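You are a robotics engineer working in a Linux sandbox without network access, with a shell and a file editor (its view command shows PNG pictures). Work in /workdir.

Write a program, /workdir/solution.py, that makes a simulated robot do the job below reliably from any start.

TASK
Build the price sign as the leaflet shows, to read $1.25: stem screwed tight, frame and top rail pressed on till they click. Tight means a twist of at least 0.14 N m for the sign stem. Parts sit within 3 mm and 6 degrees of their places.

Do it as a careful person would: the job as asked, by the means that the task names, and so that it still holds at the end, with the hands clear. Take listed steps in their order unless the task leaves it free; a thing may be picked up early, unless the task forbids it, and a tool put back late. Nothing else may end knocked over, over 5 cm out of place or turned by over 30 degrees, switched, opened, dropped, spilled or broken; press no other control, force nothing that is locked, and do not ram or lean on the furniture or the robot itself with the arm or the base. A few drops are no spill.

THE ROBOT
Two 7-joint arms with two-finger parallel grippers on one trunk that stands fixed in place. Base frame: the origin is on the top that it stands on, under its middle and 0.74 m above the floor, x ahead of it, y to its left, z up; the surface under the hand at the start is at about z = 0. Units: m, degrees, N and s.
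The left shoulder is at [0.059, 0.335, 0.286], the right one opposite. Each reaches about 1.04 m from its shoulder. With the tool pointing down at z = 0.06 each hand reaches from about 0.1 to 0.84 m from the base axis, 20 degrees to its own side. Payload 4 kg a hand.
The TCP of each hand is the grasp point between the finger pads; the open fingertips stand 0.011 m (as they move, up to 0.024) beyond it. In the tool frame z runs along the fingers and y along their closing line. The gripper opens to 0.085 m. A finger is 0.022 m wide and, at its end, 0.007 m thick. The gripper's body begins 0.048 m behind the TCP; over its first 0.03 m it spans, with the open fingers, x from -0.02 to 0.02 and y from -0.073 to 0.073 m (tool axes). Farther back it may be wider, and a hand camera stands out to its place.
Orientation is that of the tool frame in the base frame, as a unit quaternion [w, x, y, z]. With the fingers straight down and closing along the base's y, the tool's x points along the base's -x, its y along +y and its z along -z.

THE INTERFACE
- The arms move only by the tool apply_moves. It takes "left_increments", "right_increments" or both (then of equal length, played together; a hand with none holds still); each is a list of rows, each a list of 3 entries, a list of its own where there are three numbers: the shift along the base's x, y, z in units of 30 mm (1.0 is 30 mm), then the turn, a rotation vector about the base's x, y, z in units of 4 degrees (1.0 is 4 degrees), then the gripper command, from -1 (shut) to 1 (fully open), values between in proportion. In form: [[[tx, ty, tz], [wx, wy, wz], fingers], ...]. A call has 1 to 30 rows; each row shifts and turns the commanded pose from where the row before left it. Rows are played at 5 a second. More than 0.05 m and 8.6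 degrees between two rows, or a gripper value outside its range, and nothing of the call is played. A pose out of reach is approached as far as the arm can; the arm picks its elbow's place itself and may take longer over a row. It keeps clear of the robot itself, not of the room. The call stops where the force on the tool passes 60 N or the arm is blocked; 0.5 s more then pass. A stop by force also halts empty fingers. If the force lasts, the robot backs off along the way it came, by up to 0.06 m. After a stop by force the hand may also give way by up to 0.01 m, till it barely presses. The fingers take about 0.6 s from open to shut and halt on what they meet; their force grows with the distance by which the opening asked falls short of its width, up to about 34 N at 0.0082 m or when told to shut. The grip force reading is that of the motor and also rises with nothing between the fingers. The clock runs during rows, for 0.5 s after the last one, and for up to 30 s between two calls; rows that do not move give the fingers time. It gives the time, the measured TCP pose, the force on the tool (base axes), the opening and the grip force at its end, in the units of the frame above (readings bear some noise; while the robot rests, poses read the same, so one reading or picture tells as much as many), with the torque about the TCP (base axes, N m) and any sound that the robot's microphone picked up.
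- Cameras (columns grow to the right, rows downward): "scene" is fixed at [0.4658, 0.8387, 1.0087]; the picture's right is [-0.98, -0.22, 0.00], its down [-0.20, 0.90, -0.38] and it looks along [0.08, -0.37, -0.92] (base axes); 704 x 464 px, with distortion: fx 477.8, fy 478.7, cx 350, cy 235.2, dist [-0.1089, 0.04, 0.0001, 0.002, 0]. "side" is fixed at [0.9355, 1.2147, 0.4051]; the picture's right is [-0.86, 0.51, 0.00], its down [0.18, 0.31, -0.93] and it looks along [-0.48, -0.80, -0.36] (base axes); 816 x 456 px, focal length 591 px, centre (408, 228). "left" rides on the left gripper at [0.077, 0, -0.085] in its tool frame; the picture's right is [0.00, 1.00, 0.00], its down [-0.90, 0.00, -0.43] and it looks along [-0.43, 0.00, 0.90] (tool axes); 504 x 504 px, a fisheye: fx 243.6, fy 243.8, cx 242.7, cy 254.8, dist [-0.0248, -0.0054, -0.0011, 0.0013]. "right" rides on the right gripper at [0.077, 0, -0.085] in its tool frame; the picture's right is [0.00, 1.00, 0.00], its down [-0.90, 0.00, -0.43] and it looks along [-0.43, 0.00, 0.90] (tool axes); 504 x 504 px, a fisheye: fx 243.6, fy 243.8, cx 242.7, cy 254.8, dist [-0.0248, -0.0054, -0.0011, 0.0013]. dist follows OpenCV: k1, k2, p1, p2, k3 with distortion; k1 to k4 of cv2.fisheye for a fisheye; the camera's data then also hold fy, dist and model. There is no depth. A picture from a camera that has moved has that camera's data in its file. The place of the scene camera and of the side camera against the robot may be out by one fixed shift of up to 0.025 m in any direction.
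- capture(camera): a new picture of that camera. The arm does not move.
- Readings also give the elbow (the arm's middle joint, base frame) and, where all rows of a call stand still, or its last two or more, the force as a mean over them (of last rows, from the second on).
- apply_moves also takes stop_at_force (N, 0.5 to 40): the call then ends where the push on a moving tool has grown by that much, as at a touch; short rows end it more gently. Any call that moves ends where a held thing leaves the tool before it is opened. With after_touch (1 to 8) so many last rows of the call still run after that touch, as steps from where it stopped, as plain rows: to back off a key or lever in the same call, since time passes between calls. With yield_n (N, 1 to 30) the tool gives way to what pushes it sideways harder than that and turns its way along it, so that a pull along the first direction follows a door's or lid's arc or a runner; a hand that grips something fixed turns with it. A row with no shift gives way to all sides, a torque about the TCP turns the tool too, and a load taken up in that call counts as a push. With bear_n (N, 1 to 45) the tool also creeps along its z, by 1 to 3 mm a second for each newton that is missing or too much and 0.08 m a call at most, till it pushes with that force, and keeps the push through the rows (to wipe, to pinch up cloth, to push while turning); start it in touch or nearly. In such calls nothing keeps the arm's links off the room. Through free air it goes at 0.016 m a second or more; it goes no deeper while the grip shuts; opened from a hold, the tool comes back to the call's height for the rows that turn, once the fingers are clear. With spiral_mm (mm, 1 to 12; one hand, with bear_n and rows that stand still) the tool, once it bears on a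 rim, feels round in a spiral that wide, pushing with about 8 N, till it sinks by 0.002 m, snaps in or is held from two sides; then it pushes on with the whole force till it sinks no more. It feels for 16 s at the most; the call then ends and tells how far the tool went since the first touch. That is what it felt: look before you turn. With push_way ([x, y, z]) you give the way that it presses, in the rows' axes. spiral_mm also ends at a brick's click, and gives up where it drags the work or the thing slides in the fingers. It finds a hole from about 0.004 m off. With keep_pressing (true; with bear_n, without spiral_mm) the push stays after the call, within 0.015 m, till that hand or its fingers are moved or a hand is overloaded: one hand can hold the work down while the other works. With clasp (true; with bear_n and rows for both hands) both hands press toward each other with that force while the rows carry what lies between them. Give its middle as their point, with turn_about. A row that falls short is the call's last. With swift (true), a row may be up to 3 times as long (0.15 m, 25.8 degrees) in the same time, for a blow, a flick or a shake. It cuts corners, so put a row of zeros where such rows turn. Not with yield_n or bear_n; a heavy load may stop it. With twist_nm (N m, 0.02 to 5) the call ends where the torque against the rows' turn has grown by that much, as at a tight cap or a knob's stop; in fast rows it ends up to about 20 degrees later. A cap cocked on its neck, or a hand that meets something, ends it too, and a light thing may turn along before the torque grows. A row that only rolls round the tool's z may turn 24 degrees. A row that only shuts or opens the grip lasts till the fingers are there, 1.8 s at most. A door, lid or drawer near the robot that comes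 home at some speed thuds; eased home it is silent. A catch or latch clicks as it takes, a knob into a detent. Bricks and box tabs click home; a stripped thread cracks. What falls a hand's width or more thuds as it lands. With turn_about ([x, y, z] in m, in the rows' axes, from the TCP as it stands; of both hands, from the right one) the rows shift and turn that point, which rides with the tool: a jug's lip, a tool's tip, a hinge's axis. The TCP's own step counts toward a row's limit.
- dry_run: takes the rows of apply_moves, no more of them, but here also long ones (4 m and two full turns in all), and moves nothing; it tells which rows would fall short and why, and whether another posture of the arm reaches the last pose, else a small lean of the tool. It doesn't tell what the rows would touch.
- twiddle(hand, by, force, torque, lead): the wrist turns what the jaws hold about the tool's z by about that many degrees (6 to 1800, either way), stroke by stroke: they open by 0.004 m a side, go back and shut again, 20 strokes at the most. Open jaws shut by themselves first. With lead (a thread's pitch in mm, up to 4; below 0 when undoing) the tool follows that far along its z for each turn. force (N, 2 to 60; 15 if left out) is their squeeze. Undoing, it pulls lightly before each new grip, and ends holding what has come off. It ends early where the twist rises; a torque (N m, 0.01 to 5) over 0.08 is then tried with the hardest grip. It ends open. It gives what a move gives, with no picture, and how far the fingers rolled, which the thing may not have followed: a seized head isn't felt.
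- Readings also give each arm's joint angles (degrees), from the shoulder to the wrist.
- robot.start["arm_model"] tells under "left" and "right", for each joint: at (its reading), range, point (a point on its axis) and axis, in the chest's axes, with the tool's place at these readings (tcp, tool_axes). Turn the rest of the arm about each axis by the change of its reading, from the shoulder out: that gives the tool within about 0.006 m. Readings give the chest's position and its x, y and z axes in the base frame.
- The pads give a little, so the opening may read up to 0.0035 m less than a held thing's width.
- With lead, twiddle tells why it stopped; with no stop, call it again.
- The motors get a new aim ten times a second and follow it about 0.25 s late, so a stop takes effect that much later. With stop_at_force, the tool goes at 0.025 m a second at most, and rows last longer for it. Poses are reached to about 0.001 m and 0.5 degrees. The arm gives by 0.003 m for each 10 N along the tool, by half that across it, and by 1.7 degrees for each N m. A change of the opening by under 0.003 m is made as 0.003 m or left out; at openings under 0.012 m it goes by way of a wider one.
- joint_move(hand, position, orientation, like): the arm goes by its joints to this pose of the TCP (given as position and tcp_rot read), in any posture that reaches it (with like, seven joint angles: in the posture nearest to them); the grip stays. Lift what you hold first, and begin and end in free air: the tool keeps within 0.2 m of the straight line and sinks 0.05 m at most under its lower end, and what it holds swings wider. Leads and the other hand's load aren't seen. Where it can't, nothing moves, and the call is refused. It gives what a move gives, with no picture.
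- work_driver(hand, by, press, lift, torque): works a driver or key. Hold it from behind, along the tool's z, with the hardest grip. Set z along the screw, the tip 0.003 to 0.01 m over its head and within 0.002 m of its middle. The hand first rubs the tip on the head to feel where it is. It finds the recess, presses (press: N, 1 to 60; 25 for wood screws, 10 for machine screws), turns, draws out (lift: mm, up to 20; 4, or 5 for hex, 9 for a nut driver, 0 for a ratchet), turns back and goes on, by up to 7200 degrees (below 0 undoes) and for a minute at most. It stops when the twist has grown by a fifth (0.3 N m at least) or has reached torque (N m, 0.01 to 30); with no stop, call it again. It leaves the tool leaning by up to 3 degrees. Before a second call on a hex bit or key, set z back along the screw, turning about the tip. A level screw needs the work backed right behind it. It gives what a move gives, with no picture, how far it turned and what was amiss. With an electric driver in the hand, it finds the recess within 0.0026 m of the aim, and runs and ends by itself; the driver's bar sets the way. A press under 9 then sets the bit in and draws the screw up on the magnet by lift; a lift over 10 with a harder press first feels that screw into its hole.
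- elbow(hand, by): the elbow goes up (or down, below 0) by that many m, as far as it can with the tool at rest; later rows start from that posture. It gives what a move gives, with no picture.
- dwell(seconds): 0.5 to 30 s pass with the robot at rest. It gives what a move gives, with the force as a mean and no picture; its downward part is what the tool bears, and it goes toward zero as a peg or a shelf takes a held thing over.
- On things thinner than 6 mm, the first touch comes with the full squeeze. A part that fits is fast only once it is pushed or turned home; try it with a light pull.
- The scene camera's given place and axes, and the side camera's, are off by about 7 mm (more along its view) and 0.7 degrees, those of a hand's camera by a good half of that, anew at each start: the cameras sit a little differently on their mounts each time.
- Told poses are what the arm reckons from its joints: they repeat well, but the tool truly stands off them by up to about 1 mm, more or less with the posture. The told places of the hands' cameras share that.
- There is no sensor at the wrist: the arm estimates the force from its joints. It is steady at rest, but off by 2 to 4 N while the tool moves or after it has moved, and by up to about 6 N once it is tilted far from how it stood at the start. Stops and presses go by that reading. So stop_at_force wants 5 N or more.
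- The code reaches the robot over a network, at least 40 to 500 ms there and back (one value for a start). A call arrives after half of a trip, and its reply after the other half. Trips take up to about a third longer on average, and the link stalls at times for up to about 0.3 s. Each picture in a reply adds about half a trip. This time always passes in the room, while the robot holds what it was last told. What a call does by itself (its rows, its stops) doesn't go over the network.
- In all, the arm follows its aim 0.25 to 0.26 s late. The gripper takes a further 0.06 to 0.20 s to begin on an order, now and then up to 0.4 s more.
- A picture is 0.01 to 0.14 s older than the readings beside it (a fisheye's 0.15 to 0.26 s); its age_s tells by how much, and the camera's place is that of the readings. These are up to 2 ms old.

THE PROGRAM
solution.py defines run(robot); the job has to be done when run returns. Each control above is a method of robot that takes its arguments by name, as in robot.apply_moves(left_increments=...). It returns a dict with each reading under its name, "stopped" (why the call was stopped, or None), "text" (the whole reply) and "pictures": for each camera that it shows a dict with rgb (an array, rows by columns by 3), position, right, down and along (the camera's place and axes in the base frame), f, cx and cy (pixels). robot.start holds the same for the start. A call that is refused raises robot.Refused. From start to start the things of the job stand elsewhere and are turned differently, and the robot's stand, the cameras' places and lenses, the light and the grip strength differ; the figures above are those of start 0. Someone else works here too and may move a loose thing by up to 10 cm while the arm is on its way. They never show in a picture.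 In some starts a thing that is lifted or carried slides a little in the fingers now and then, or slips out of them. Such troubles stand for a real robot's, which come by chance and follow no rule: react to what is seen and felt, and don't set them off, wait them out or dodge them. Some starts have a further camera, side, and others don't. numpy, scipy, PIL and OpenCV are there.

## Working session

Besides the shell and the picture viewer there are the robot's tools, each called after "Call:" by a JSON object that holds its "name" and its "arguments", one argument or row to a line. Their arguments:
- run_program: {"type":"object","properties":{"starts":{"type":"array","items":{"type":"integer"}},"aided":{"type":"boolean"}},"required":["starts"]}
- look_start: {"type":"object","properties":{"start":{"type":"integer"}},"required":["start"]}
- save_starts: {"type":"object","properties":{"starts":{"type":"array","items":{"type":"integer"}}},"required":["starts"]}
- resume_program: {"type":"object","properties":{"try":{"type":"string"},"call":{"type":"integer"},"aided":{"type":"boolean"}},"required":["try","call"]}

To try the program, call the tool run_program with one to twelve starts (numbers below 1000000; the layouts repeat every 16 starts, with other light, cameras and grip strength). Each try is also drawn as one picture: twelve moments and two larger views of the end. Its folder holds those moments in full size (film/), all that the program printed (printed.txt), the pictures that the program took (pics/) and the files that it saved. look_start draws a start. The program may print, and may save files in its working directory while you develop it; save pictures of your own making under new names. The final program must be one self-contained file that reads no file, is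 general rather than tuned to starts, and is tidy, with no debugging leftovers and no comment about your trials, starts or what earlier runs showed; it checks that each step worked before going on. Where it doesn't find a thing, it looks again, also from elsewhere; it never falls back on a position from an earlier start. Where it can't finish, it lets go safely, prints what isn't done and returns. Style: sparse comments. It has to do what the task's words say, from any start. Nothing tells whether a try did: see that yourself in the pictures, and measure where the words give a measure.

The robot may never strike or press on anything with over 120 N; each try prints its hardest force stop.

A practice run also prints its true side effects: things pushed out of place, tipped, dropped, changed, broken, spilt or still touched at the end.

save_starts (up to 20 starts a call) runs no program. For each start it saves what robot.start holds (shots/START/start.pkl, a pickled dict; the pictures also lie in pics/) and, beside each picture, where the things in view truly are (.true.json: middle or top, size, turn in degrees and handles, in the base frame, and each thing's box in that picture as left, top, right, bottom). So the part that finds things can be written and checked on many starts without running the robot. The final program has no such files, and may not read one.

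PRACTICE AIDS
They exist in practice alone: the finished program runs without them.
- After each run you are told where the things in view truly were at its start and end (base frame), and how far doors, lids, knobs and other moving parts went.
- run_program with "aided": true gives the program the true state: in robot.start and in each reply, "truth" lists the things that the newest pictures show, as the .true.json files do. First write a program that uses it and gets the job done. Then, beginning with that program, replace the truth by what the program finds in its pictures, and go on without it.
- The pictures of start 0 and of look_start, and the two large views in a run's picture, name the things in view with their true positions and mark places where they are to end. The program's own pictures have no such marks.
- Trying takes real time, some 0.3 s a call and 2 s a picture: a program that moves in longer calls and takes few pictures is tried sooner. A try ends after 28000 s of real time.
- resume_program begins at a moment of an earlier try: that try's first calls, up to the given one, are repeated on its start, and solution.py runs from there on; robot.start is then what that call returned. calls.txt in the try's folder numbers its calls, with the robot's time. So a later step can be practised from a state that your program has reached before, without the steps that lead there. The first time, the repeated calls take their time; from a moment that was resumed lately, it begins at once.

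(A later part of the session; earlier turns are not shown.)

```bash
cd /workdir; cat src/a_geom.py src/b_parts.py src/c_vision.py
```

```text
"""Builds the price sign: stem, frame, the tiles of $1.25, top rail and sale flash."""
import copy
import functools
import itertools

import cv2
import numpy as np
from scipy.sparse.csgraph import dijkstra
from scipy.spatial import ConvexHull
from scipy.spatial.transform import Rotation

MM = 1e-3
X, Y, UP = np.eye(3)
inv = np.linalg.inv


# ---------------------------------------------------------------- geometry

def unit(v):
    v = np.asarray(v, float)
    return v / (np.linalg.norm(v, axis=-1, keepdims=True) + 1e-12)


def rot(degrees):
    return Rotation.from_rotvec(np.radians(degrees)).as_matrix()


def rotvec(R):
    return np.degrees(Rotation.from_matrix(R).as_rotvec())


def pose(p=(0, 0, 0), R=np.eye(3)):
    T = np.zeros(np.broadcast_shapes(np.shape(p)[:-1], np.shape(R)[:-2]) + (4, 4))
    T[..., :3, :3], T[..., :3, 3], T[..., 3, 3] = R, p, 1
    return T


def shift(x=0.0, y=0.0, z=0.0):
    return pose((x, y, z))


def turn(x=0.0, y=0.0, z=0.0):
    return pose(R=rot([x, y, z]))


def apply(T, points):
    return np.asarray(points) @ T[:3, :3].T + T[:3, 3]


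def moved(T, by):
    return pose(T[..., :3, 3] + by, T[..., :3, :3])


def nudged(T, d):
    """T shifted by d[:3] mm and turned by d[3:] degrees, in its own axes."""
    return T @ pose(d[..., :3] * MM, rot(d[..., 3:]))


def difference(A, B):
    """The nudge that takes A to B."""
    D = inv(A) @ B
    return np.r_[D[:3, 3] / MM, rotvec(D[:3, :3])]


def gap(A, B):
    return np.linalg.norm(A[:3, 3] - B[:3, 3]), np.linalg.norm(rotvec(A[:3, :3].T @ B[:3, :3]))


def dot(a, b):
    return (a * b).sum(-1)


def angle(a, b):
    return np.degrees(np.arccos(np.clip(dot(unit(a), unit(b)), -1, 1)))


def angle_about(a, b, axis):
    return np.degrees(np.arctan2(dot(np.cross(a, b), axis), dot(a, b) - dot(a, axis) * dot(b, axis)))


def heading(v):
    return np.degrees(np.arctan2(v[1], v[0]))


def wrap(a):
    return (a + 180) % 360 - 180


def direction(azimuth, elevation=0.0):
    a, e = np.radians([azimuth, elevation])
    return np.array([np.cos(a) * np.cos(e), np.sin(a) * np.cos(e), np.sin(e)])


def axes(z, x):
    z = unit(z)
    x = unit(x - z * (z @ x))
    return np.c_[x, np.cross(z, x), z]


def swing(a, b):
    """The shortest turn from direction a to b, as a rotation vector."""
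    return unit(np.cross(a, b)) * angle(a, b)


def between(A, B, step, sweep=7.0, long_way=False):
    """Even steps from pose A to B: the z axis swings the short way while the pose rolls about it."""
    tilt, way = swing(A[:3, 2], B[:3, 2]), B[:3, 3] - A[:3, 3]
    roll = angle_about(rot(tilt) @ A[:3, 0], B[:3, 0], B[:3, 2])
    roll -= np.copysign(360, roll) * long_way
    count = np.ceil(max(1, np.linalg.norm(way) / step, np.hypot(np.linalg.norm(tilt), roll) / sweep))
    t = np.arange(1, count + 1)[:, None] / count
    return pose(A[:3, 3] + t * way, rot(t * tilt) @ A[:3, :3] @ rot(t * roll * UP))


class Solid:
    """A convex piece of a part, given by its corners in mm."""

    def __init__(self, corners, colour=None):
        corners = np.array(corners, float) * MM
        hull = ConvexHull(corners)
        self.colour, self.corners = colour, corners[hull.vertices]
        self.planes = hull.equations[np.unique(np.round(hull.equations, 6) + 0.0, axis=0, return_index=True)[1]]
        self.centre = (corners.min(0) + corners.max(0)) / 2
        self.radius = np.linalg.norm(corners - self.centre, axis=1).max()
        self.edges = []
        for i, (face, others) in enumerate(zip(hull.simplices, hull.neighbors)):
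            for k, j in enumerate(others):
                n, m = hull.equations[i, :3], hull.equations[j, :3]
                if i < j and n @ m < 0.9999:
                    self.edges.append((*corners[np.delete(face, k)], n, m))

    def entry(self, origin, rays, margin=0.0):
        """How far along each ray the solid begins (inf for a miss)."""
        out = np.full(len(rays), np.inf)
        to = self.centre - origin
        near = np.flatnonzero(to @ to - (rays @ to) ** 2 < (self.radius + 2 * abs(margin)) ** 2)
        if len(near):
            rate = rays[near] @ self.planes[:, :3].T
            rate[np.abs(rate) < 1e-9] = 1e-9
            t = (margin - self.planes[:, :3] @ origin - self.planes[:, 3]) / rate
            first, last = np.where(rate < 0, t, 0).max(1), np.where(rate > 0, t, np.inf).min(1)
            out[near] = np.where(first < last, first, np.inf)
        return out

    def distance(self, points):
        """A lower bound on the distance of each point from the solid."""
        return (points @ self.planes[:, :3].T + self.planes[:, 3]).max(-1)


def box(x, y, z, colour=None):
    spans = [(-s / 2, s / 2) if np.isscalar(s) else s for s in (x, y, z)]
    return Solid(list(itertools.product(*spans)), colour)


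def lathe(profile, colour=None, sides=36):
    a = np.arange(sides) * 2 * np.pi / sides
    grow = 2 / (1 + np.cos(np.pi / sides))
    return Solid([(grow * r * np.cos(t), grow * r * np.sin(t), z) for r, z in profile for t in a], colour)


class Shape:
    """A part as convex solids, with points sampled along their edges."""

    def __init__(self, solids, step=2.0):
        self.solids = solids
        rows = []
        for solid in solids:
            for a, b, n, m in solid.edges if solid.colour else ():
                count = max(1, round(np.linalg.norm(b - a) / (step * MM)))
                for t in (np.arange(count) + 0.5) / count:
                    rows.append((a + t * (b - a), unit(b - a), n, m, solid.colour))
        self.points, self.along, self.side_a, self.side_b, self.colours = map(np.array, zip(*rows) if rows else [()] * 5)
        self.colour = solids[0].colour
        self.corners = np.vstack([s.corners for s in solids])
        self.skin = np.vstack([np.linspace(a, b, 2 + int(np.linalg.norm(b - a) / 0.008))
                               for s in solids for a, b, _, _ in s.edges])
        self.skin = self.skin[np.unique(np.round(self.skin / 0.002), axis=0, return_index=True)[1]]
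        self.low, self.high = self.corners.min(0), self.corners.max(0)
        self.centre, self.radius = (self.low + self.high) / 2, np.linalg.norm(self.high - self.low) / 2


class Body:
    def __init__(self, shape, T):
        self.shape, self.T = shape, T

    @property
    def centre(self):
        return apply(self.T, self.shape.centre)

    @property
    def heights(self):
        z = self.shape.corners @ self.T[2, :3] + self.T[2, 3]
        return z.min(), z.max()

    def entry(self, origin, rays, margin=0.0, colour=None):
        origin, rays = apply(inv(self.T), origin), rays @ self.T[:3, :3]
        hits = [s.entry(origin, rays, margin) for s in self.shape.solids if colour in (None, s.colour)]
        return np.min(hits, axis=0) if hits else np.full(len(rays), np.inf)

    def distance(self, points, limit=0.03):
        """The least distance of the points from the body, or the limit if they are all farther."""
        points = apply(inv(self.T), points)
        points = points[((points > self.shape.low - limit) & (points < self.shape.high + limit)).all(1)]
        return min([limit] + [s.distance(points).min() for s in self.shape.solids if len(points)])

    def clearance(self, other, limit=0.03):
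        if np.linalg.norm(self.centre - other.centre) > self.shape.radius + other.shape.radius + limit:
            return limit
        return other.distance(apply(self.T, self.shape.skin), self.distance(apply(other.T, other.shape.skin), limit))


# ---------------------------------------------------------------- the parts (mm; x right, y back, z up)

CAMERA = pose((0.0768, 0, -0.0851), np.c_[Y, -direction(0, 25.5), direction(180, 64.5)])


def fingertip(width):
    """How far (m) the fingertips stand beyond the TCP at that opening."""
    return 0.0245 - 0.057 + np.sqrt(0.057 ** 2 - (width / 2 - 0.0055) ** 2)


@functools.lru_cache(None)
def gripper_shape(width, whole):
    w, tip = width / 2 / MM, fingertip(width) / MM
    solids = [box(76, 80, (-150, -64)), box(44, 76, (-66, -56))]
    if whole:
        solids += [lathe([(50, -355), (50, -145)], sides=10), box((38, 105), 36, (-135, -85)),
                   box((-56, -38), 60, (-138, -88)), box((38, 88), 92, (-185, -138))]
    for s in (-1, 1):
        solids.append(Solid([(x, s * y, z) for x in (-11, 11) for y, z in
                             ((w, tip), (w + 8, tip), (w + 15, tip - 12), (w + 15, tip - 40), (w, tip - 38))]))
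        solids.append(Solid([(x, s * y, z) for x in (-19, 19) for y, z in
                             ((w + 2, tip - 38), (w + 30, tip - 38), (w / 2 + 52, -78), (6, -82))]))
    return Shape(solids)


def gripper(T, width, whole=True):
    return Body(gripper_shape(round(width, 3), whole), T)


@functools.lru_cache(None)
def swept_gripper(width, way):
    """The room that the gripper takes as it comes that far (m) along its fingers."""
    return Shape([Solid(np.r_[s.corners, s.corners - UP * way] / MM) for s in gripper_shape(width, True).solids])


def block_shape(x, y):
    return Shape([box(x, y, (18.8, 19), "wood"), box(x - 0.2, y - 0.2, (0, 18.8))], 3)


def frame_shape():
    solids = [lathe([(12, 0), (12, 21)], "black", 24), box(201, 11.5, (20, 28), "black"),
              Solid([(x, y, z) for x in (-90, 90) for y, z in ((3, 28), (5.75, 28), (5.75, 74), (5, 74), (3, 69))], "black")]
    for x in (-45.5, 0, 45.5):
        solids += [box((x - 1, x + 1), (-4, 3), (28, 72), "black"), box((x - 5, x + 5), (-5.75, -4), (28, 74), "black")]
    for s in (-1, 1):
        solids += [box((s * 89.5, s * 100.5), 11.5, (28, 98), "black"),
                   box((s * 86, s * 91), (-5.75, -4), (28, 74), "black"),
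                   Solid([(s * 95 + a * r, b * r, z) for a in (-1, 1) for b in (-1, 1)
                          for r, z in ((3, 97), (3, 104.5), (1.4, 108))], "black")]
    return Shape(solids)


def flash_shape():
    star = [(42 * k * np.cos(a), 45 + 28 * k * np.sin(a))
            for a, k in zip(np.radians(np.arange(0, 360, 15)), itertools.cycle((1, 0.82)))]
    plates = [star[1::2]] + [[star[i - 1], star[i], star[i + 1], (0, 45)] for i in range(0, 24, 2)]
    return Shape([Solid([(x, y, z) for x, z in plate for y in (-1.5, 1.5)], "orange") for plate in plates]
                 + [box(36, 3, (12, 30), "orange"), box(24, 3, (0, 13), "orange")], 1.5)


FOOT = Shape([lathe([(59.8, 2.2), (59.7, 10.2), (57.6, 12.3), (17, 15.5)], "black", 72), lathe([(50, 0), (50, 2)], sides=8),
              lathe([(16.5, 15), (13.5, 20)], "black", 24), lathe([(3.6, 20), (3.6, 31), (2.7, 32)], "shiny", 16)], 1.5)
STEM = Shape([lathe([(12, 0), (12, 56)], "steel"), lathe([(7, 56), (7, 69), (5, 72)], "steel", 24)], 1.5)
FRAME, FLASH = frame_shape(), flash_shape()
RAIL = Shape([box(207, 16, (0, 22), "green")])
TILE = Shape([box(40, 4, (0, 66), "tile")], 1.5)
NUMERAL_BLOCK, FITTING_BLOCK = block_shape(130, 170), block_shape(190, 125)
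LEAFLET = Shape([Solid([(x, y, z) for x in (-210, 210) for y, z in ((0, 1), (0.5, 1), (134, 265), (134.5, 265))], "white"),
                 Solid([(x, y, z) for x in (-208, 208) for y, z in ((2, 0), (135, 262), (195, 0))])], 6)
LEAFLET_FOOTPRINT = Shape([box(420, (0, 40), (0, 1), "white"), box(420, (40, 300), (0, 1))], 50)

BENCH = pose((0.55, 0.55, 0), rot([0, 0, 45]))
BENCH_TOP = Body(Shape([box(1600, (-430, 140), (-40, 0))]), BENCH)

BLOCK_SLOTS = [shift(x * MM, y * MM, 5 * MM) for y in (70, 0, -70) for x in (-36, 36)]
FRAME_IN_BLOCK, FLASH_IN_BLOCK = shift(0, 40 * MM, 5 * MM), shift(-40 * MM, -35 * MM, 7 * MM)
STEM_ON_STUD, STEM_HOME, FRAME_HOME = shift(z=25 * MM), shift(z=20 * MM), shift(z=75.3 * MM)
TILE_HOMES = [shift((k - 1.5) * 45.5 * MM, 0, 28 * MM) for k in range(4)]
RAIL_HOME, FLASH_HOME = shift(z=98 * MM), shift(z=10 * MM)
PRICE = ("$", "1.", "2", "5")

GLYPHS = dict(zip(("$", "1.", "2", "5", "7", "9"), np.array([[[".+#".index(c) for c in word] for word in row.split()] for row in """
    ............. ............. ............. ............. ............. .............
    ......+...... ....++....... ....++##+.... ...#######+.. ...######+... ....++#+.....
    ....####+.... ..+###+...... ...#######... ...#######+.. ...#######... ...######....
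    ...######+... .+####+...... ..+##+..##+.. ...##+....... .......##+... ..+##..+##...
    ..+##..+##... ....##+...... ..+##...###.. ...##........ .......##+... ..##+...##...
    ..+##...#+... ....##+...... ..+#+...###.. ...##........ .......##.... ..##....##+..
    ...##+....... ....##+...... ........##+.. ...##++++.... ......+##.... ..##....##+..
    ...+###...... ....##+...... .......+##... ...#######... ......###.... ..##+...##+..
    .....###+.... ....##+...... ......+##+... ...##+..##+.. ......##+.... ..+##+++##+..
    ......+##.... ....##+...... ......###.... ........+##.. ......##..... ...+###+##+..
    .......+##... ....##+...... .....###..... .........##.. .....+##..... ........##+..
    ..+#+...##... ....##+...... ....+##+..... .........##.. .....+##..... ........##+..
    ...##...##... ....##+...... ...+##+...... ..+#+...+##.. .....##+..... ..+#....##...
    ...+##+##+... ....##+..+#+. ..+###....... ..+##...+#+.. .....##...... ..##+..+##...
    ....++#++.... ....##+..+##. ..########+.. ...###++##... ....+##...... ..+##++##+...
    ............. ....++...+++. ..########+.. ....+####+... ....+##...... ...+####+....
    """.strip().splitlines()]).transpose(1, 0, 2)))
RAIL_GAPS = (-1.7, 29.3)


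class Grip:
    """A pose of the tool in a part's axes, with the width (m) that it holds and the opening to come with."""

    def __init__(self, T, width, opening, cost):
        self.T, self.width, self.opening, self.cost = T, width, opening, cost

    def at(self, T):
        return Grip(T, self.width, self.opening, self.cost)


def grips(cost, width, opening, closing, way, deepest, tilts=(0,)):
    """Grips that come along `way`, or tilted from it about the closing line, with the pads reaching `deepest`."""
    found = []
    for tilt, side in itertools.product(tilts, (1, -1)):
        along = rot(closing * tilt) @ way
        tip = (deepest - way * 11 * abs(np.sin(np.radians(tilt)))) * MM
        R = axes(along, side * np.cross(closing, along))
        found.append(Grip(pose(tip - along * fingertip(width * MM), R), width * MM, opening * MM,
                          cost + abs(tilt - tilts[0]) / 80))
    return found


def all_round(cost, closing, x, y, z):
    """Grips from all sides on the two faces of a box (mm) that lie across the closing line."""
    low, high = np.transpose([(-s / 2, s / 2) if np.isscalar(s) else s for s in (x, y, z)])
    size, found = high - low, []
    for way in np.r_[np.eye(3), -np.eye(3)][np.tile(closing, 2) == 0]:
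        depth, across = abs(size @ way), np.abs(np.cross(closing, way))
        for aside in np.unique(np.array([-1, 0, 1]) * max(0, size @ across / 2 - 11)):
            deepest = (low + high) / 2 + across * aside + way * (min(depth - 0.3, 14) - depth / 2)
            width = size @ closing
            found += grips(cost + abs(aside) / 60, width, min(width + 12, 85), closing, way, deepest,
< truncated lines 346-379 >
... -90), grips(0, 4, 20, Y, -UP, (0, 0, 48), (0, 15, -15, 30, -30))
                 + grips(2, 4, 26, Y, UP, (0, 0, 22), (0, 25, -25, 45, -45))
                 + either(lambda s: grips(2, 4, 26, Y, s * X, (0, 0, 13), (0, s * -25)))
                 + either(lambda s: [g for z in (13, 33, 53)
                                     for g in grips(2, 40, 50, X, s * Y, (0, s * 1.7, z), (0, 20, -20))])
                 + either(lambda s: grips(3, 66, 76, UP, s * Y, (0, s * 1.7, 33), (0, 15, -15))),
                 all_round(3, Y, 40, 4, (0, 66)) + all_round(3, X, 40, 4, (0, 66)) + all_round(4, UP, 40, 4, (0, 66)))
FLASH_KIND = Kind(FLASH, [Y], (90, -90), grips(0, 3, 20, Y, -UP, (0, 0, 45), (0, 12, -12, 24, -24, 36, -36))
                  + either(lambda s: grips(2, 3, 26, Y, s * X, (s * -18, 0, 42), (0, 25, -25)))
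                  + either(lambda s: grips(2, 24, 34, X, s * Y, (0, s * 1.2, -1.5)))
                  + either(lambda s: grips(3, 73, 84, UP, s * Y, (0, s * 1.2, 36.5))),
                  all_round(3, Y, 56, 3, (24, 66)) + all_round(3, Y, 24, 3, (0, 30))
                  + all_round(3, X, 24, 3, (-12, 22)) + all_round(4, UP, 38, 3, (0, 73)))
RAIL_KIND = Kind(RAIL, [Y], (90, -90, 0), grips(0, 16, 36, Y, -UP, (0, 0, 5), (0, 15, -15, 30, -30))
                 + either(lambda s: grips(0, 22, 40, UP, s * Y, (0, s * -2.2, 11)))
                 + either(lambda s: grips(1, 22, 40, UP, s * Y, (0, s * 6, 11), (0, 25, -25)))
                 + grips(2, 16, 36, Y, UP, (0, 0, 18), (0, 25, -25))
                 + either(lambda s: grips(3, 16, 40, Y, s * X, (s * -80, 0, 11), (0, 25, -25))),
                 [g for x in (-70, 0, 70) for closing in (Y, UP) for g in all_round(3, closing, (x - 34, x + 34), 16, (0, 22))])


class Thing(Body):
    """A thing on the bench, and what is known of it."""

    def __init__(self, name, kind, seat=None, place=np.eye(4)):
        super().__init__(kind.shape, place)
        self.name, self.kind, self.seat, self.label = name, kind, seat, None
        self.lost, self.fallen, self.askew, self.way_known = True, False, False, False
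        self.missed = []  # grips that have failed on it where it lies
        self.refusals = 0  # how often it has not gone in since it was picked up

    @property
    def root(self):
        return self.seat.root if self.seat else self

    def set_in(self, seat, home):
        self.seat, self.T, self.fallen, self.askew = seat, seat.T @ home, False, False

    def lose(self):
        self.lost, self.fallen, self.way_known, self.seat = True, True, False, None


# ---------------------------------------------------------------- pictures

BENCH_RGB = np.array([128.0, 97.0, 65.0])


def ramp(v, zero, one):
    return np.clip((v - zero) / (one - zero), 0, 1)


def sample(image, uv):
    flat = uv.reshape(-1, 2).astype(np.float32)
    flat = np.vstack([flat, np.zeros((-len(flat) % 1024, 2), np.float32)]).reshape(-1, 1024, 2)
    out = cv2.remap(image, flat[..., 0], flat[..., 1], cv2.INTER_LINEAR)
    return out.reshape(-1, *image.shape[2:])[:uv[..., 0].size].reshape(*uv.shape[:-1], *image.shape[2:])


class Mount:
    """How a hand camera truly sits, against its told place, and the bench's colour in it."""

    def __init__(self):
        self.T, self.gain = np.eye(4), np.ones(3)


class View:
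    """One picture of a hand camera."""

    def __init__(self, picture, width, mount):
        self.data, self.mount = picture, mount
        u, _, v = np.linalg.svd(np.c_[picture["right"], picture["down"], picture["along"]])
        self.told = pose(picture["position"], u @ v)
        self.tool = self.told @ inv(CAMERA)
        self.gripper, self.hiders = gripper(self.tool, width, False), []
        self.rgb = picture["rgb"].astype(np.float32)
        self.rgb *= self._white_balance().astype(np.float32)
        self.masks = {}

    @property
    def T(self):
        return self.told @ self.mount.T

    def project(self, points, T=None):
        q = apply(inv(self.T if T is None else T), points)
        d = self.data
        r = np.hypot(q[..., 0], q[..., 1]) + 1e-12
        a = np.arctan2(r, q[..., 2])
        bent = np.where(a < 1.4, a * np.polyval([*d["dist"][3::-1], 1], a * a), 9.0) / r
        return np.stack([d["f"] * q[..., 0] * bent + d["cx"], d["fy"] * q[..., 1] * bent + d["cy"]], -1)

    def rays(self, uv):
        d = self.data
        xy = (np.asarray(uv, float) - (d["cx"], d["cy"])) / (d["f"], d["fy"])
        a = r = np.linalg.norm(xy, axis=-1, keepdims=True) + 1e-9
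        for _ in range(5):
            a = r / np.polyval([*d["dist"][3::-1], 1], a * a)
        return np.concatenate([xy / r * np.sin(a), np.cos(a)], -1) @ self.T[:3, :3].T

    def on_level(self, uv, z):
        rays = self.rays(uv)
        return self.T[:3, 3] + rays * (z - self.T[2, 3]) / np.minimum(rays[..., 2:], -1e-3)

    def inside(self, uv, margin=4):
        h, w = self.rgb.shape[:2]
        d = self.data
        return ((np.hypot(uv[..., 0] - d["cx"], uv[..., 1] - d["cy"]) < 1.06 * d["f"] - margin)
                & (uv > margin).all(-1) & (uv < (w - 1 - margin, h - 1 - margin)).all(-1))

    def sees(self, points, blockers=()):
        """Which points are in the picture with nothing in front of them."""
        eye = self.T[:3, 3]
        rays, far = unit(points - eye), np.linalg.norm(points - eye, axis=1)
        seen = self.inside(self.project(points)) & (self.gripper.entry(eye, rays, 1.5 * MM) > far - 3 * MM)
        for body in blockers:
            seen &= body.entry(eye, rays, 0.3 * MM) > far - 2 * MM
        return seen

    def _white_balance(self):
        u, v = np.meshgrid(np.linspace(0.35, 0.85, 40), np.linspace(0.25, 0.75, 40))
        uv = self.project(np.stack([u, v, 0 * u], -1).reshape(-1, 3))
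        c = sample(self.rgb, uv[self.inside(uv, 25)]) + 1 if self.inside(uv, 25).any() else np.ones((1, 3))
        c = c[(c[:, 0] > 1.15 * c[:, 1]) & (c[:, 0] < 1.6 * c[:, 1]) & (c[:, 1] > 1.15 * c[:, 2])
              & (c[:, 1] < 2.0 * c[:, 2]) & (c[:, 0] > 60)]
        if len(c) > 150:
            c = c[c[:, 1] < 1.25 * np.quantile(c[:, 1], 0.35)]
            self.mount.gain = BENCH_RGB / np.median(c, axis=0)
        return self.mount.gain

    def mask(self, colour):
        """How much each pixel looks like that colour, from 0 to 1."""
        if colour not in self.masks:
            r, g, b = cv2.GaussianBlur(self.rgb, (0, 0), 0.6).transpose(2, 0, 1)
            light, warm = (r + g + b) / 3, (r - b) / (r + b + 20)
            red, yellow = (r - g) / (r + g + 20), (g - b) / (g + b + 20)
            self.masks[colour] = {
                "black": lambda: ramp(np.abs(r - b), 36, 16) * ramp(light, 150, 110) * ramp(g - r, 22, 10),
                "steel": lambda: ramp(warm, 0.24, 0.12) * ramp(light, 45, 75) * ramp(g - r, 22, 10),
                "shiny": lambda: ramp(warm, 0.24, 0.12) * ramp(light, 70, 130),
                "white": lambda: ramp(np.abs(warm), 0.16, 0.09) * ramp(light, 110, 140) * ramp(g - r, 22, 10),
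                "wood": lambda: ramp(light, 105, 140) * ramp(warm, 0.1, 0.16) * ramp(yellow, 0.4, 0.28)
                * ramp(red, 0.22, 0.16),
                "tile": lambda: np.maximum(ramp(yellow, 0.24, 0.5) * ramp(red, 0.22, 0.14) * ramp(red, -0.12, -0.05),
                                           ramp(red, 0.25, 0.48)),
                "orange": lambda: ramp(red, 0.16, 0.3) * ramp(red, 0.58, 0.48),
                "green": lambda: cv2.morphologyEx(ramp(red, 0.02, -0.12) * ramp(yellow, 0.02, 0.08), cv2.MORPH_CLOSE,
                                                  np.ones((9, 9))),
            }[colour]().astype(np.float32)
        return self.masks[colour]


# ---------------------------------------------------------------- fitting parts to pictures

def outline(body, view, blockers=()):
    """The visible points of a body's outline: own places, colours, pixels and outward normals."""
    s, R, eye = body.shape, body.T[:3, :3], view.T[:3, 3]
    sight = s.points - apply(inv(body.T), eye)
    pick = np.flatnonzero((sight * s.side_a).sum(1) * (sight * s.side_b).sum(1) < 0)
    others = [b for b in [*blockers, *view.hiders] if b is not body]
    pick = pick[view.sees(apply(body.T, s.points[pick]), others)]
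    out = unit(np.cross(s.along[pick], sight[pick]))
    out *= np.sign((out * (s.side_a[pick] + s.side_b[pick])).sum(1))[:, None]
    points, out, far = apply(body.T, s.points[pick]), out @ R.T, np.linalg.norm(sight[pick], axis=1)
    keep = body.entry(eye, unit(points - eye), -0.2 * MM) > far - 1.5 * MM
    beside = unit(points + out * far[:, None] * 0.008 - eye)
    for colour in set(s.colours[pick]):
        for other in [body, *others]:
            which = np.flatnonzero(keep & (s.colours[pick] == colour))
            keep[which] = np.isinf(other.entry(eye, beside[which], colour=colour))
    pick, points, out = pick[keep], points[keep], out[keep]
    uv = view.project(points)
    normal = unit(view.project(points + s.along[pick] @ R.T * 1e-4) - uv)[:, ::-1] * (1, -1)
    normal *= np.sign(((view.project(points + out * 1e-4) - uv) * normal).sum(1))[:, None]
    return s.points[pick], s.colours[pick], uv, normal


def find_edges(view, colours, uv, normal, reach):
    """Offsets (px) along the normals to where each colour ends, and how clear each is."""
    steps = np.arange(-reach - 2, reach + 2.01, 0.5)
    side = normal[:, ::-1] * (1, -1)
    lines = uv[:, None, None] + normal[:, None, None] * steps[:, None, None] + side[:, None, None] * [[-1], [0], [1]]
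    member = np.zeros(lines.shape[:2])
    for colour in set(colours):
        member[colours == colour] = sample(view.mask(colour), lines[colours == colour]).mean(2)
    drop, contrast = ((a[:, :-8] + a[:, 1:-7] - a[:, 7:-1] - a[:, 8:]) / 2 for a in (member, sample(view.rgb, lines).mean(2)))
    contrast = np.where((colours == "black")[:, None], -contrast.sum(2) / 1.7, np.linalg.norm(contrast, axis=2))
    glossy = np.isin(colours, ("black", "steel"))[:, None]  # these mirror the bench, so plain contrast counts too
    drop = np.maximum(drop, glossy * 0.55 * contrast / (np.abs(contrast) + 14))
    best = (drop * np.exp(-0.5 * (steps[4:-4] / reach) ** 2)).argmax(1)
    clear, offset = drop[np.arange(len(uv)), best], steps[4:-4][best]
    fine = np.arange(-2, 2.01, 0.5)
    for _ in range(2):
        line = (uv[:, None, None] + normal[:, None, None] * (offset[:, None] + fine)[..., None, None]
                + side[:, None, None] * [[-1], [0], [1]])
        c = sample(view.rgb, line).mean(2)
        step = c[:, :2].mean(1) - c[:, -2:].mean(1)
        slope = np.maximum(((c[:, :-1] - c[:, 1:]) * step[:, None]).sum(2), 0) ** 2 + 1e-6
        offset = offset + slope @ (fine[1:] - 0.25) / slope.sum(1)
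    return offset, ramp(clear, 0.2, 0.6) * ramp(np.linalg.norm(step, axis=1), 12, 45)


class Free:
    """A pose to be fitted: how far (mm, degrees) it may stray, in the axes of `about`."""

    def __init__(self, owners, spread, about=None):
        self.owners, self.starts, self.spread = owners, [o.T for o in owners], np.array(spread, float)
        self.about = about if about is not None else pose(owners[0].centre)
        self.axes = np.flatnonzero(self.spread)
        self.value = np.zeros(len(self.axes))

    def set(self, value):
        d = np.zeros(6)
        d[self.axes] = value
        for owner, start in zip(self.owners, self.starts):
            owner.T = nudged(self.about, d) @ inv(self.about) @ start


def fit(bodies, views, frees, blockers=(), reaches=(6, 4, 2.5, 2)):
    """Moves the free poses till the outlines lie on the edges. Returns which points of each body match."""
    slots = np.cumsum([0] + [len(f.axes) for f in frees])
    spread = np.concatenate([f.spread[f.axes] for f in frees])
    value = np.concatenate([f.value for f in frees])
    for reach in reaches:
        pairs = []
        for body, view in itertools.product(bodies, views):
            points, colours, uv, normal = outline(body, view, [*bodies, *blockers])
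            if len(points) > 3:
                offset, clear = find_edges(view, colours, uv, normal, reach)
                pixels = MM * view.data["f"] / np.linalg.norm(body.centre - view.T[:3, 3])
                pairs.append((body, view, points, uv + offset[:, None] * normal, normal, clear, pixels))
        if not pairs:
            return dict.fromkeys(bodies, [])
        clear = np.concatenate([p[5] * min(1, p[6] / 1.5) for p in pairs])

        def errors(owners=None, base=None):
            return [((v.project(apply(b.T, pts)) - at) * n).sum(1)
                    if owners is None or b in owners or v.mount in owners else base[i]
                    for i, (b, v, pts, at, n, _, _) in enumerate(pairs)]

        base = errors()
        now, slopes = np.concatenate(base), []
        for f in frees:
            for k in range(len(f.axes)):
                f.set(f.value + 0.01 * np.eye(len(f.axes))[k])
                slopes.append((np.concatenate(errors(f.owners, base)) - now) / 0.01)
            f.set(f.value)
        blur = np.repeat(np.eye(len(pairs)), [len(e) for e in base], axis=0)  # an outline may look a little fat or thin
        J, prior = np.c_[np.array(slopes).T, blur], np.r_[spread, np.full(len(pairs), 0.6)] ** -2
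        step = np.zeros(len(prior))
        for scale in (reach, reach / 2, reach / 3, reach / 4, reach / 4):
            weight = clear / (1 + ((now + J @ step) / scale) ** 2) ** 2
            H = J.T @ (J * weight[:, None]) + np.diag(prior)
            step = -np.linalg.solve(H, J.T @ (weight * now) + np.pad(value, (0, len(pairs))) * prior)
        value = value + step[:len(value)]
        for f, a, b in zip(frees, slots, slots[1:]):
            f.value, f.doubt = value[a:b], np.sqrt(np.diag(np.linalg.inv(H)))[a:b]
            f.set(f.value)
    hits = [(p[0], (np.abs(e) < max(1, 0.6 * p[6])) & (p[5] > 0.25)) for p, e in zip(pairs, errors())]
    return {body: [hit for b, own in hits if b is body for hit in own] for body in bodies}


def likeliest(body, views, blockers, poses):
    """Of these poses near a body's own, the one whose outline lies best on the edges of its colour."""
    scores = np.zeros(len(poses))
    for view in views:
        points, _, _, normal = (a[::2] for a in outline(body, view, blockers))
        if len(points) > 8:
            uv = view.project((poses[:, :3, :3] @ points.T + poses[:, :3, 3:]).transpose(0, 2, 1))
            drop, contrast = (sample(image, uv - 2 * normal) - sample(image, uv + 2 * normal)
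                              for image in (view.mask(body.shape.colour), view.rgb))
            contrast = np.linalg.norm(contrast, axis=2)
            scores += (drop + 0.5 * contrast / (contrast + 20)).mean(1)
    return poses[scores.argmax()]


def share(*matches, unseen=0.0):
    """The share of the points that match, leaning toward `unseen` where few are in view."""
    return (sum(map(np.sum, matches)) + 8 * unseen) / (sum(map(len, matches)) + 8)
```

```bash
cd /workdir; cat src/d_search.py src/e_arm.py
```

```text
# ---------------------------------------------------------------- finding parts

def place_camera_by_fingers(views):
    """Shifts a camera's mount till the inner edges of the open pads lie where the pictures show them."""
    t = np.linspace(0, 1, 10)[:, None]
    edges = [((-8, y, 10.8) + t * (17, 0, 0), X, UP) for y in (-42.6, 42.6)]
    edges += [((-10.4, y, 8) + t * (0, 0, -30), UP, -X) for y in (-42.6, 42.6)]
    points, along, out = (np.vstack([np.broadcast_to(e[k], (10, 3)) for e in edges]) for k in range(3))
    mount = views[0].mount

    def pixels(at):
        return views[0].project(at * MM, CAMERA @ mount.T)

    shifts = np.array(list(itertools.product(np.arange(-11, 12), repeat=3)))
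    inner, outer = pixels(points + shifts[:, None] - 2 * out), pixels(points + shifts[:, None] + 2 * out)
    best = shifts[sum(sample(v.mask("black"), inner) - sample(v.mask("black"), outer) for v in views).sum(1).argmax()]
    for reach in (5, 3, 2, 2):
        uv = pixels(points + best)
        normal = unit(pixels(points + best + along) - uv)[:, ::-1] * (1, -1)
        normal *= np.sign(dot(pixels(points + best + out) - uv, normal))[:, None]
        J = np.tile(np.array([dot(pixels(points + best + d) - uv, normal) for d in np.eye(3)]).T, (len(views), 1))
        offset, clear = np.hstack([find_edges(v, np.array(["black"] * len(uv)), uv, normal, reach) for v in views])
        weight = clear / (1 + (2 * offset / reach) ** 2) ** 2
        best = best + np.linalg.solve(J.T @ (J * weight[:, None]) + 0.02 * np.eye(3), J.T @ (weight * offset))
    mount.T = inv(CAMERA) @ shift(*-best * MM) @ CAMERA @ mount.T


class Cloud:
    """How much the views agree that each cell of a box holds a colour."""

    def __init__(self, views, colour, blockers, frame, low, high, step):
        self.origin, self.step = frame @ shift(*low), step
        size = np.ceil((np.subtract(high, low)) / step).astype(int) + 1
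        self.cells = apply(self.origin, np.indices(size).reshape(3, -1).T * step).astype(np.float32)
        total, count = np.zeros((2, len(self.cells)), np.float32)
        for view in views:
            eye, (h, w) = view.T[:3, 3], view.rgb.shape[:2]
            grid = np.indices((h // 3, w // 3))[::-1].reshape(2, -1).T * 3.0
            rays = view.rays(grid)
            depth = np.where(view.inside(grid) & np.isinf(view.gripper.entry(eye, rays, 2 * MM)), 9.0, 0.0)
            if colour == "steel":  # it can't be told from the floor or the wall
                depth[np.isinf(BENCH_TOP.entry(eye, rays))] = 0
            for body in [*blockers, *view.hiders]:
                depth = np.minimum(depth, body.entry(eye, rays) + 1.5 * step)
                if colour == body.shape.colour or body.shape is LEAFLET:
                    depth[body.entry(eye, rays, 2 * MM) < np.inf] = 0
            uv = view.project(self.cells)
            depth = cv2.erode(depth.reshape(h // 3, w // 3).astype(np.float32), np.ones((2, 2)))
            seen = sample(depth, np.round(uv / 3)) > np.linalg.norm(self.cells - eye, axis=1)
            total += seen * sample(view.mask(colour), uv)
            count += seen
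        self.values = np.pad(((total / np.maximum(count + 0.3, 2)) ** 2).reshape(size), 1)

    def at(self, poses, points):
        T = (inv(self.origin) @ poses).astype(np.float32)
        index = (T[:, :3, :3] @ points.T.astype(np.float32) + T[:, :3, 3:]) / self.step + 1.5
        return self.values[tuple(np.clip(index[:, k].astype(int), 0, n - 1) for k, n in enumerate(self.values.shape))]

    def score(self, shape, poses):
        inner, outer = probes(shape, self.step)
        sunk = np.maximum(0, -(poses[:, 2, :3] @ inner.T + poses[:, 2, 3:]).min(1) - MM)
        return self.at(poses, inner).mean(1) - self.at(poses, outer).mean(1) - 30 * sunk


@functools.lru_cache(None)
def probes(shape, step):
    """Points in the coloured bulk of a shape, and in the air round it."""
    rng = np.random.default_rng(0)
    solids = [s for s in shape.solids if s.colour == shape.colour]
    faces = np.vstack([rng.dirichlet(np.full(len(s.corners), 2 / len(s.corners)), int(2 + 2e5 * s.radius ** 2)) @ s.corners
                       for s in solids])
    margin = 4 * step * (shape.high - shape.low > 2 * MM)
    air = rng.uniform(shape.low - margin, shape.high + margin, (20000, 3))
    distance = np.min([s.distance(air) for s in shape.solids], axis=0)
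    return rng.permutation(faces)[:70], air[(distance > 1.5 * step) & (distance < 3 * step)][:110]


def merged(bodies):
    """The bodies as one shape in the first one's axes, led by the colour that is easiest to find."""
    if bodies[0].shape is LEAFLET:
        return LEAFLET_FOOTPRINT
    solids = [Solid(apply(inv(bodies[0].T) @ b.T, s.corners) / MM, s.colour) for b in bodies for s in b.shape.solids]
    shape = Shape(sorted(solids, key=lambda s: s.colour in (None, "wood")), 50)
    lead = np.vstack([s.corners for s in solids if s.colour == shape.colour])
    shape.centre = (lead.min(0) + lead.max(0)) / 2
    return shape


def search(shape, cloud, attitudes, tumbled=False, yaws=(0, 360), count=3):
    """The likeliest poses of a shape in a cloud, from these attitudes and heights or tumbled any way."""
    rng = np.random.default_rng(0)
    inner = probes(shape, cloud.step)[0]
    values = cloud.values[1:-1, 1:-1, 1:-1].ravel().astype(float) ** 3
    if values.max() < 0.02:
        return []
    n, telling = 24000, slice(2 * (shape.colour == "steel"), 3)  # the stem's roll makes no difference
    T = pose(R=rot(rng.uniform(*yaws, (n, 1)) * UP)) @ np.array(attitudes)[rng.integers(len(attitudes), size=n)]
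    spread = np.array([1, 1, tumbled, tumbled, tumbled, 1], float)
    if tumbled:
        T = pose(R=Rotation.random(n, random_state=0).as_matrix())
    anchors = (T[:, :3, :3] @ inner[rng.integers(len(inner), size=n), :, None])[..., 0] + T[:, :3, 3]
    T = moved(T, (cloud.cells[rng.choice(len(values), n, p=values / values.sum())] - anchors) * spread[:3])
    for keep, reach in ((150, 3), (80, 2), (50, 1.5), (40, 1), (30, 0.7), (30, 0.5), (count, 0)):
        scores, best = cloud.score(shape, T), []
        centres = T[:, :3, :3] @ shape.centre + T[:, :3, 3]
        while len(best) < keep and scores.max() > 0.05:
            k = scores.argmax()
            best.append(T[k])
            near = np.flatnonzero(np.linalg.norm(centres - centres[k], axis=1) < (2 if reach else 4) * cloud.step)
            alike = np.abs((T[near, :3, telling] * T[k, :3, telling]).sum(1)).min(1) > (0.97 if reach else 0.9)
            scores[near[alike]] = 0
            scores[np.linalg.norm(centres - centres[k], axis=1) < shape.radius] *= 1 - 0.3 / keep  # leaves room for other places
        if not reach or not best:
            return best
        d = rng.normal(size=(len(best), 40, 6)) * spread * reach * cloud.step * np.repeat([1, 57 / shape.radius], 3)
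        d[:, 0] = 0
        T, d = np.repeat(best, 40, axis=0), d.reshape(-1, 6)
        centres = T[:, :3, :3] @ shape.centre + T[:, :3, 3]
        T = pose(centres + d[:, :3], rot(d[:, 3:])) @ pose(-centres) @ T


def likeness(view, T, xs, y, zs, pattern, smear, channel):
    """How well the picture of a part's front face agrees with a pattern of ink, from -1 to 1."""
    points = np.stack(np.broadcast_arrays(xs[None], y, zs[:, None]), -1).reshape(-1, 3)
    if angle(view.T[:3, 3] - apply(T, points.mean(0) * MM), -T[:3, 1]) > 72:
        return 0.0
    seen = view.sees(apply(T, points * MM))
    if seen.mean() < 0.6:
        return 0.0
    slips = np.array([(a, 0, b) for a in (-1, 0, 1) for b in (-1, 0, 1)]) * 1.2
    ink = sample(view.rgb[..., channel], view.project(apply(T, (points[seen] + slips[:, None, None] + smear[:, None]) * MM))).mean(1)
    return max(np.corrcoef(a, pattern.ravel()[seen])[0, 1] for a in ink)


def read_tile(view, T):
    """How well each glyph matches a tile at that pose."""
    smear = np.array([(a, 0, b) for a in (-0.7, 0.7) for b in (-0.7, 0.7)])
    return {name: likeness(view, T, np.arange(-15, 16, 2.5), -2, np.arange(60, 14, -3), ink if name == "$" else -ink, smear, 1)
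            for name, ink in GLYPHS.items()}


def read_rail(view, T):
    """How well the gaps between the words match a rail that stands right way up at that pose."""
    smear = np.array([(a, 0, b) for a in (-0.7, 0.7) for b in range(-5, 6)])
    xs = np.arange(-50, 51, 2.0)
    ink = -np.exp(-0.5 * ((xs[:, None] - RAIL_GAPS) / 2) ** 2).sum(1)
    return max(likeness(view, T @ side, xs, -8, np.array([11]), ink, smear, 0) for side in (turn(), turn(z=180)))


# ---------------------------------------------------------------- the arms

UPPER_ARM, FOREARM, HAND = 0.4208, 0.3143, 0.3097
LIMBS = [Shape([lathe([(55, -40), (55, 40 + length / MM)], sides=6)]) for length in (UPPER_ARM, FOREARM)]
OPEN, HOVER = 0.085, 0.07
GIVE = 0.52 * MM  # how far the aim runs ahead of a pressing tool, per newton


class Trouble(Exception):
    """Something went wrong that another attempt may cure."""


class Hand:
    """An arm, with a place to wait at and a home where it takes up its usual joint angles.

    Its elbow is checked every `stride` rows. Its forearm rolls at most `roll` degrees the way that draws the elbow right.
    """

    def __init__(self, cell, name, waiting, home, joints, stride, roll):
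        self.cell, self.name, self.mount = cell, name, Mount()
        self.waiting, self.home = pose([waiting, home], axes(-UP, X))
        self.joints, self.stride, self.roll = joints, stride, roll
        start = cell.reply
        self.shoulder = np.add(start["chest position"], start["arm_model"][name]["point"][1])
        self.aim, self.opening, self.tare = self.T, self.width, 0.0
        self.load = self.grip = self.hold = None
        self.sure = True  # whether the load's hold is known well enough to set it in

    def reading(self, key):
        return np.array(self.cell.reply[f"{self.name}_{key}"])

    @property
    def T(self):
        return pose(self.reading("position"), Rotation.from_quat(np.roll(self.reading("tcp_rot"), -1)).as_matrix())

    @property
    def width(self):
        return float(self.reading("width"))

    def posture(self, T):
        """With the elbow up: how near the arm is to each of its limits (1 at the limit), and the last joint."""
        along = T[..., :3, 2]
        to_wrist = T[..., :3, 3] - HAND * along - self.shoulder
        span, out = np.linalg.norm(to_wrist, axis=-1, keepdims=True), unit(to_wrist)
        a = (UPPER_ARM ** 2 - FOREARM ** 2 + span ** 2) / (2 * span)
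        upper = a * out + np.sqrt(np.maximum(UPPER_ARM ** 2 - a * a, 1e-4)) * unit(UP - out * out[..., 2:])
        fore = unit(to_wrist - upper)
        hinge = unit(np.cross(fore, along))
        j5 = angle_about(unit(np.cross(upper, fore)), hinge, fore)
        j7 = angle_about(hinge, -T[..., :3, 1], along)
        back = np.maximum(0, 0.5 - dot(unit(upper), unit(out * (1, 1, 0))))
        use = [(span[..., 0] - 0.51) / 0.212, j5 / np.where(j5 > 0, self.roll, 125), (angle(fore, along) - 62) / 46,
               j7 / 165, back / 0.85]
        return np.abs(np.stack(use, -1)), j7

    def strain(self, T):
        """A cost for each pose: small for easy postures, infinite beyond the limits."""
        use = self.posture(T)[0]
        return np.where(use.max(-1) > 1, np.inf, (use ** 4).sum(-1) + 0.3 * use[..., 3] ** 2)

    def reach(self, T):
        """The strain of working at each pose, coming from behind it and leaving upward."""
        return (self.strain(T) + self.strain(T @ shift(z=-HOVER)) + self.strain(moved(T, UP * HOVER))) / 3

    def bodies(self, T):
        return [gripper(T, self.width)] + ([Body(self.load.shape, T @ self.hold)] if self.load else [])

    def limbs(self):
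        joints = [self.shoulder, self.reading("elbow"), apply(self.T, -HAND * UP)]
        return [Body(shape, pose(a, axes(b - a, direction(17)))) for shape, a, b in zip(LIMBS, joints, joints[1:])]

    def clearance(self, T):
        return min(a.clearance(b) for a in self.bodies(T) for b in self.cell.obstacles(self))

    def lowest(self, T):
        return min(body.heights[0] for body in self.bodies(T))

    def leg(self, A, B, free, floor):
        """A straight, free way from A to B that the joints can follow, or None."""
        far = np.linalg.norm((A - B)[:2, 3]) > 0.06
        for long_way in (False, True):
            steps = between(A, B, 0.028, long_way=long_way)
            use, j7 = self.posture(np.array([A, *steps]))
            if (use <= np.maximum(1.05, use[0] + 0.03)).all() and np.abs(np.diff(j7)).max() < 60:
                if not far or all(self.lowest(T) > floor for T in [A, *steps]):
                    if all(map(free, [*steps[::-4], *steps])):
                        return [*steps, B]
        return None

    def route(self, goal):
        """The shortest way to the goal by some stops; far stretches pass above the loose things where they can."""
        start = self.aim
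        ends, rooms = np.array([start[:3, 3], goal[:3, 3]]), np.array([self.clearance(start), self.clearance(goal)])
        outward = direction(heading(goal[:3, 3] + start[:3, 3] - 2 * self.shoulder))
        middles = [self.shoulder * (1, 1, 0) + 0.43 * outward + UP * h for h in (0.28, 0.38)]
        if self.load:
            middles.append(apply(BENCH, (-0.15, 0, 0.28)))

        def free(T):
            return self.clearance(T) > min(margin, *(rooms - 0.002 + 0.08 * np.linalg.norm(ends - T[:3, 3], axis=1)))

        for margin, floor in itertools.product((0.018, 0.007), (self.cell.skyline() + (0.026 if self.load else 0.012), 0.06)):
            stops = [start, goal, *[pose(p, R) for p in middles for R in (axes(-UP, outward), start[:3, :3], goal[:3, :3])]]
            for T in start, goal:
                out = unit((T[:3, 3] - self.shoulder) * (1, 1, 0))
                for A in T, T @ shift(z=-0.05), pose(T[:3, 3], rot(0.3 * swing(T[:3, 2], out)) @ T[:3, :3]):
                    stops.append(moved(A, UP * max(0.02, floor + 0.005 - self.lowest(A))))
                stops += [moved(stops[-3], by) for by in (0.05 * UP, 0.12 * UP, -0.055 * out)] + [moved(stops[-1], 0.12 * UP)]
                stops += [moved(T, 0.059 * direction(a) + UP * h) for a in range(45, 360, 90) for h in (0, 0.15) if margin < 0.01]
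            lengths, legs = np.array([[np.dot(gap(A, B), (1, 0.002)) + 0.01 for B in stops] for A in stops]), {}
            if self.load:  # a load is better carried over the bench
                lengths += [4 * max(0, apply(inv(BENCH) @ T @ self.hold, self.load.shape.centre)[1] - 0.08) for T in stops]
            while (before := dijkstra(lengths, indices=0, return_predecessors=True)[1])[1] >= 0:
                way = [1]
                while way[0]:
                    way.insert(0, before[way[0]])
                for a, b in zip(way, way[1:]):
                    if (a, b) not in legs:
                        legs[a, b] = self.leg(stops[a], stops[b], free, floor)
                    if legs[a, b] is None:
                        lengths[a, b] = np.inf
                        break
                else:
                    return [T for pair in zip(way, way[1:]) for T in legs[pair]]
        return None

    def call(self, control, **arguments):
        """Makes a call that may move this arm, and keeps track of the aim and the load."""
        reply = self.cell.call(control, **arguments)
        if reply["stopped"] or control != "apply_moves":
            self.aim = self.T
        if self.load:
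            self.load.T = self.T @ self.hold
        for hand in self.cell.hands:
            if hand.load and hand.width < 0.4 * hand.grip.width:
                thing, hand.load = hand.load, None
                if not self.cell.holder(thing):
                    thing.lose()
                    raise Trouble(f"the {thing.name} slipped out of the fingers")
        return reply

    def play(self, poses, **options):
        """Plays the poses as rows, till their end or a stop."""
        fingers = float(np.clip(2 * self.opening / OPEN - 1, -1, 1))
        for first in range(0, len(poses), 30):
            part = [self.aim, *poses[first:first + 30]]
            rows = [[((B - A)[:3, 3] / 0.03).tolist(), (rotvec(B[:3, :3] @ A[:3, :3].T) / 4).tolist(), fingers]
                    for A, B in zip(part, part[1:])]
            self.aim = part[-1]
            reply = self.call("apply_moves", **{self.name + "_increments": rows}, **options)
            if reply["stopped"]:
                break
        return reply

    def go(self, poses, gain=0.25):
        """Plays a free move and makes sure that the hand arrives. Later moves make up for `gain` of what is left."""
        poses, goal = list(poses), poses[-1]
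        for _ in range(3):
            for first in range(0, len(poses), self.stride):
                self.mind_elbow()
                stopped = self.play(poses[first:first + self.stride] + [goal] * (first + self.stride >= len(poses)))["stopped"]
                if stopped:
                    raise Trouble(f"the {self.name} arm was stopped on its way ({stopped})")
            off, turned = gap(self.T, goal)
            if abs(self.reading("joint angles")[0]) > 115:
                self.unwind()
                poses, off = self.way_to(goal), np.inf
            elif off < 0.002 and turned < 1.2:
                self.aim = nudged(self.aim, gain * difference(self.aim, self.T))
                return
            else:
                self.aim = self.T
                poses = list(between(self.aim, goal, 0.02))
        if off > 0.005 or turned > 3:
            raise Trouble(f"the {self.name} arm did not reach its aim")

    def mind_elbow(self):
        """The elbow drifts sideways on its own; it is brought back up where it comes near something."""
        limbs, to_wrist = self.limbs(), unit(apply(self.T, -HAND * UP) - self.shoulder)
        if abs(angle_about(UP, limbs[0].T[:3, 2], to_wrist)) > 12 and any(
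                limb.clearance(o) < 0.03 for limb in limbs for o in [*SURROUNDINGS, *self.cell.standing()]):
            self.call("elbow", hand=self.name, by=0.3)

    def unwind(self):
        """Gives the arm its usual posture again, where the upper arm stands upright and the hand hardly swings."""
        self.aim = self.T
        note("UNWIND " + self.name, self.cell.foot, *self.reading("joint angles"))  #DEV
        if gap(self.aim, self.home)[0] > 0.01:
            self.play(self.way_to(self.home))
        self.call("joint_move", hand=self.name, position=self.home[:3, 3].tolist(), orientation=[0, 1, 0, 0], like=self.joints)

    def way_to(self, goal):
        way = self.route(goal)
        if way is None:
            raise Trouble(f"the {self.name} arm has no free way")
        return way

    def travel(self, goal):
        self.go(self.way_to(goal))

    def line(self, goal, step=0.012, gain=0.25):
        self.go(between(self.aim, goal, step), gain)

    def feel(self, goal, force=8, slowly_to=None):
        """Moves gently toward the goal till something is touched. Returns how far short of it the tool is."""
        self.tare, way = self.reading("force")[2], unit((goal - self.aim)[:3, 3])
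        poses = [self.aim] if slowly_to is None else between(self.aim, slowly_to, 0.0015)
        self.play([*poses, *between(poses[-1], goal, 0.005), goal], stop_at_force=force)
        if (self.aim - self.T)[:3, 3] @ way > 0.0015:
            self.unload()
        return (goal - self.T)[:3, 3] @ way

    def press(self, force, poses=None, **options):
        """Bears down with that force, then takes the load off again. Returns the reply to the pressing."""
        reply = self.play([self.aim] * 6 if poses is None else poses, bear_n=force, push_way=[0, 0, -1], **options)
        if not reply["stopped"]:
            level = moved(self.aim, UP * (self.T - self.aim)[2, 3])
            self.aim = moved(level, -UP * GIVE * (self.reading("force")[2] - self.tare))
            self.play(between(self.aim, level, 0.005))
        return reply

    def unload(self):
        if gap(self.aim, self.T)[0] > 0.0015:
            self.play(between(self.aim, self.T, 0.008))

    def fingers(self, opening):
        self.opening = opening
        self.play([self.aim])

    def look(self):
        view = View(self.cell.call("capture", camera=self.name)["pictures"][self.name], self.width, self.mount)
        other = self.cell.other(self)
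        view.hiders = [gripper(other.T, other.width), *self.bodies(self.T)[1:]]
        return view

    def look_from(self, target, eyes, leans=((0, 10, 0), (0, 25, 0), (0, -8, 0))):
        """Takes a picture of the target from the first of these places that the camera can get to."""
        refusals, rolls = 0, rot(np.arange(0, 360, 15)[:, None] * UP)
        attitudes = (rolls @ rot(leans)[:, None]).reshape(-1, 3, 3)
        for eye in eyes:
            T = pose(eye, axes(target - eye, direction(17)) @ attitudes) @ shift(*-CAMERA[:3, 3])
            effort = np.linalg.norm(rotvec(self.aim[:3, :3].T @ T[:, :3, :3]), axis=1) / 400
            cost = self.strain(T) + effort + np.repeat(np.linalg.norm(np.subtract(leans, leans[0]), axis=1), len(rolls)) / 60
            k = next((k for k in np.argsort(cost)[:10] if cost[k] < np.inf and self.clearance(T[k]) > 0.025), None)
            if k is not None and refusals < 3:
                if way := self.route(T[k]):
                    self.go(way)
                    return self.look()
                refusals += 1
        return None
```

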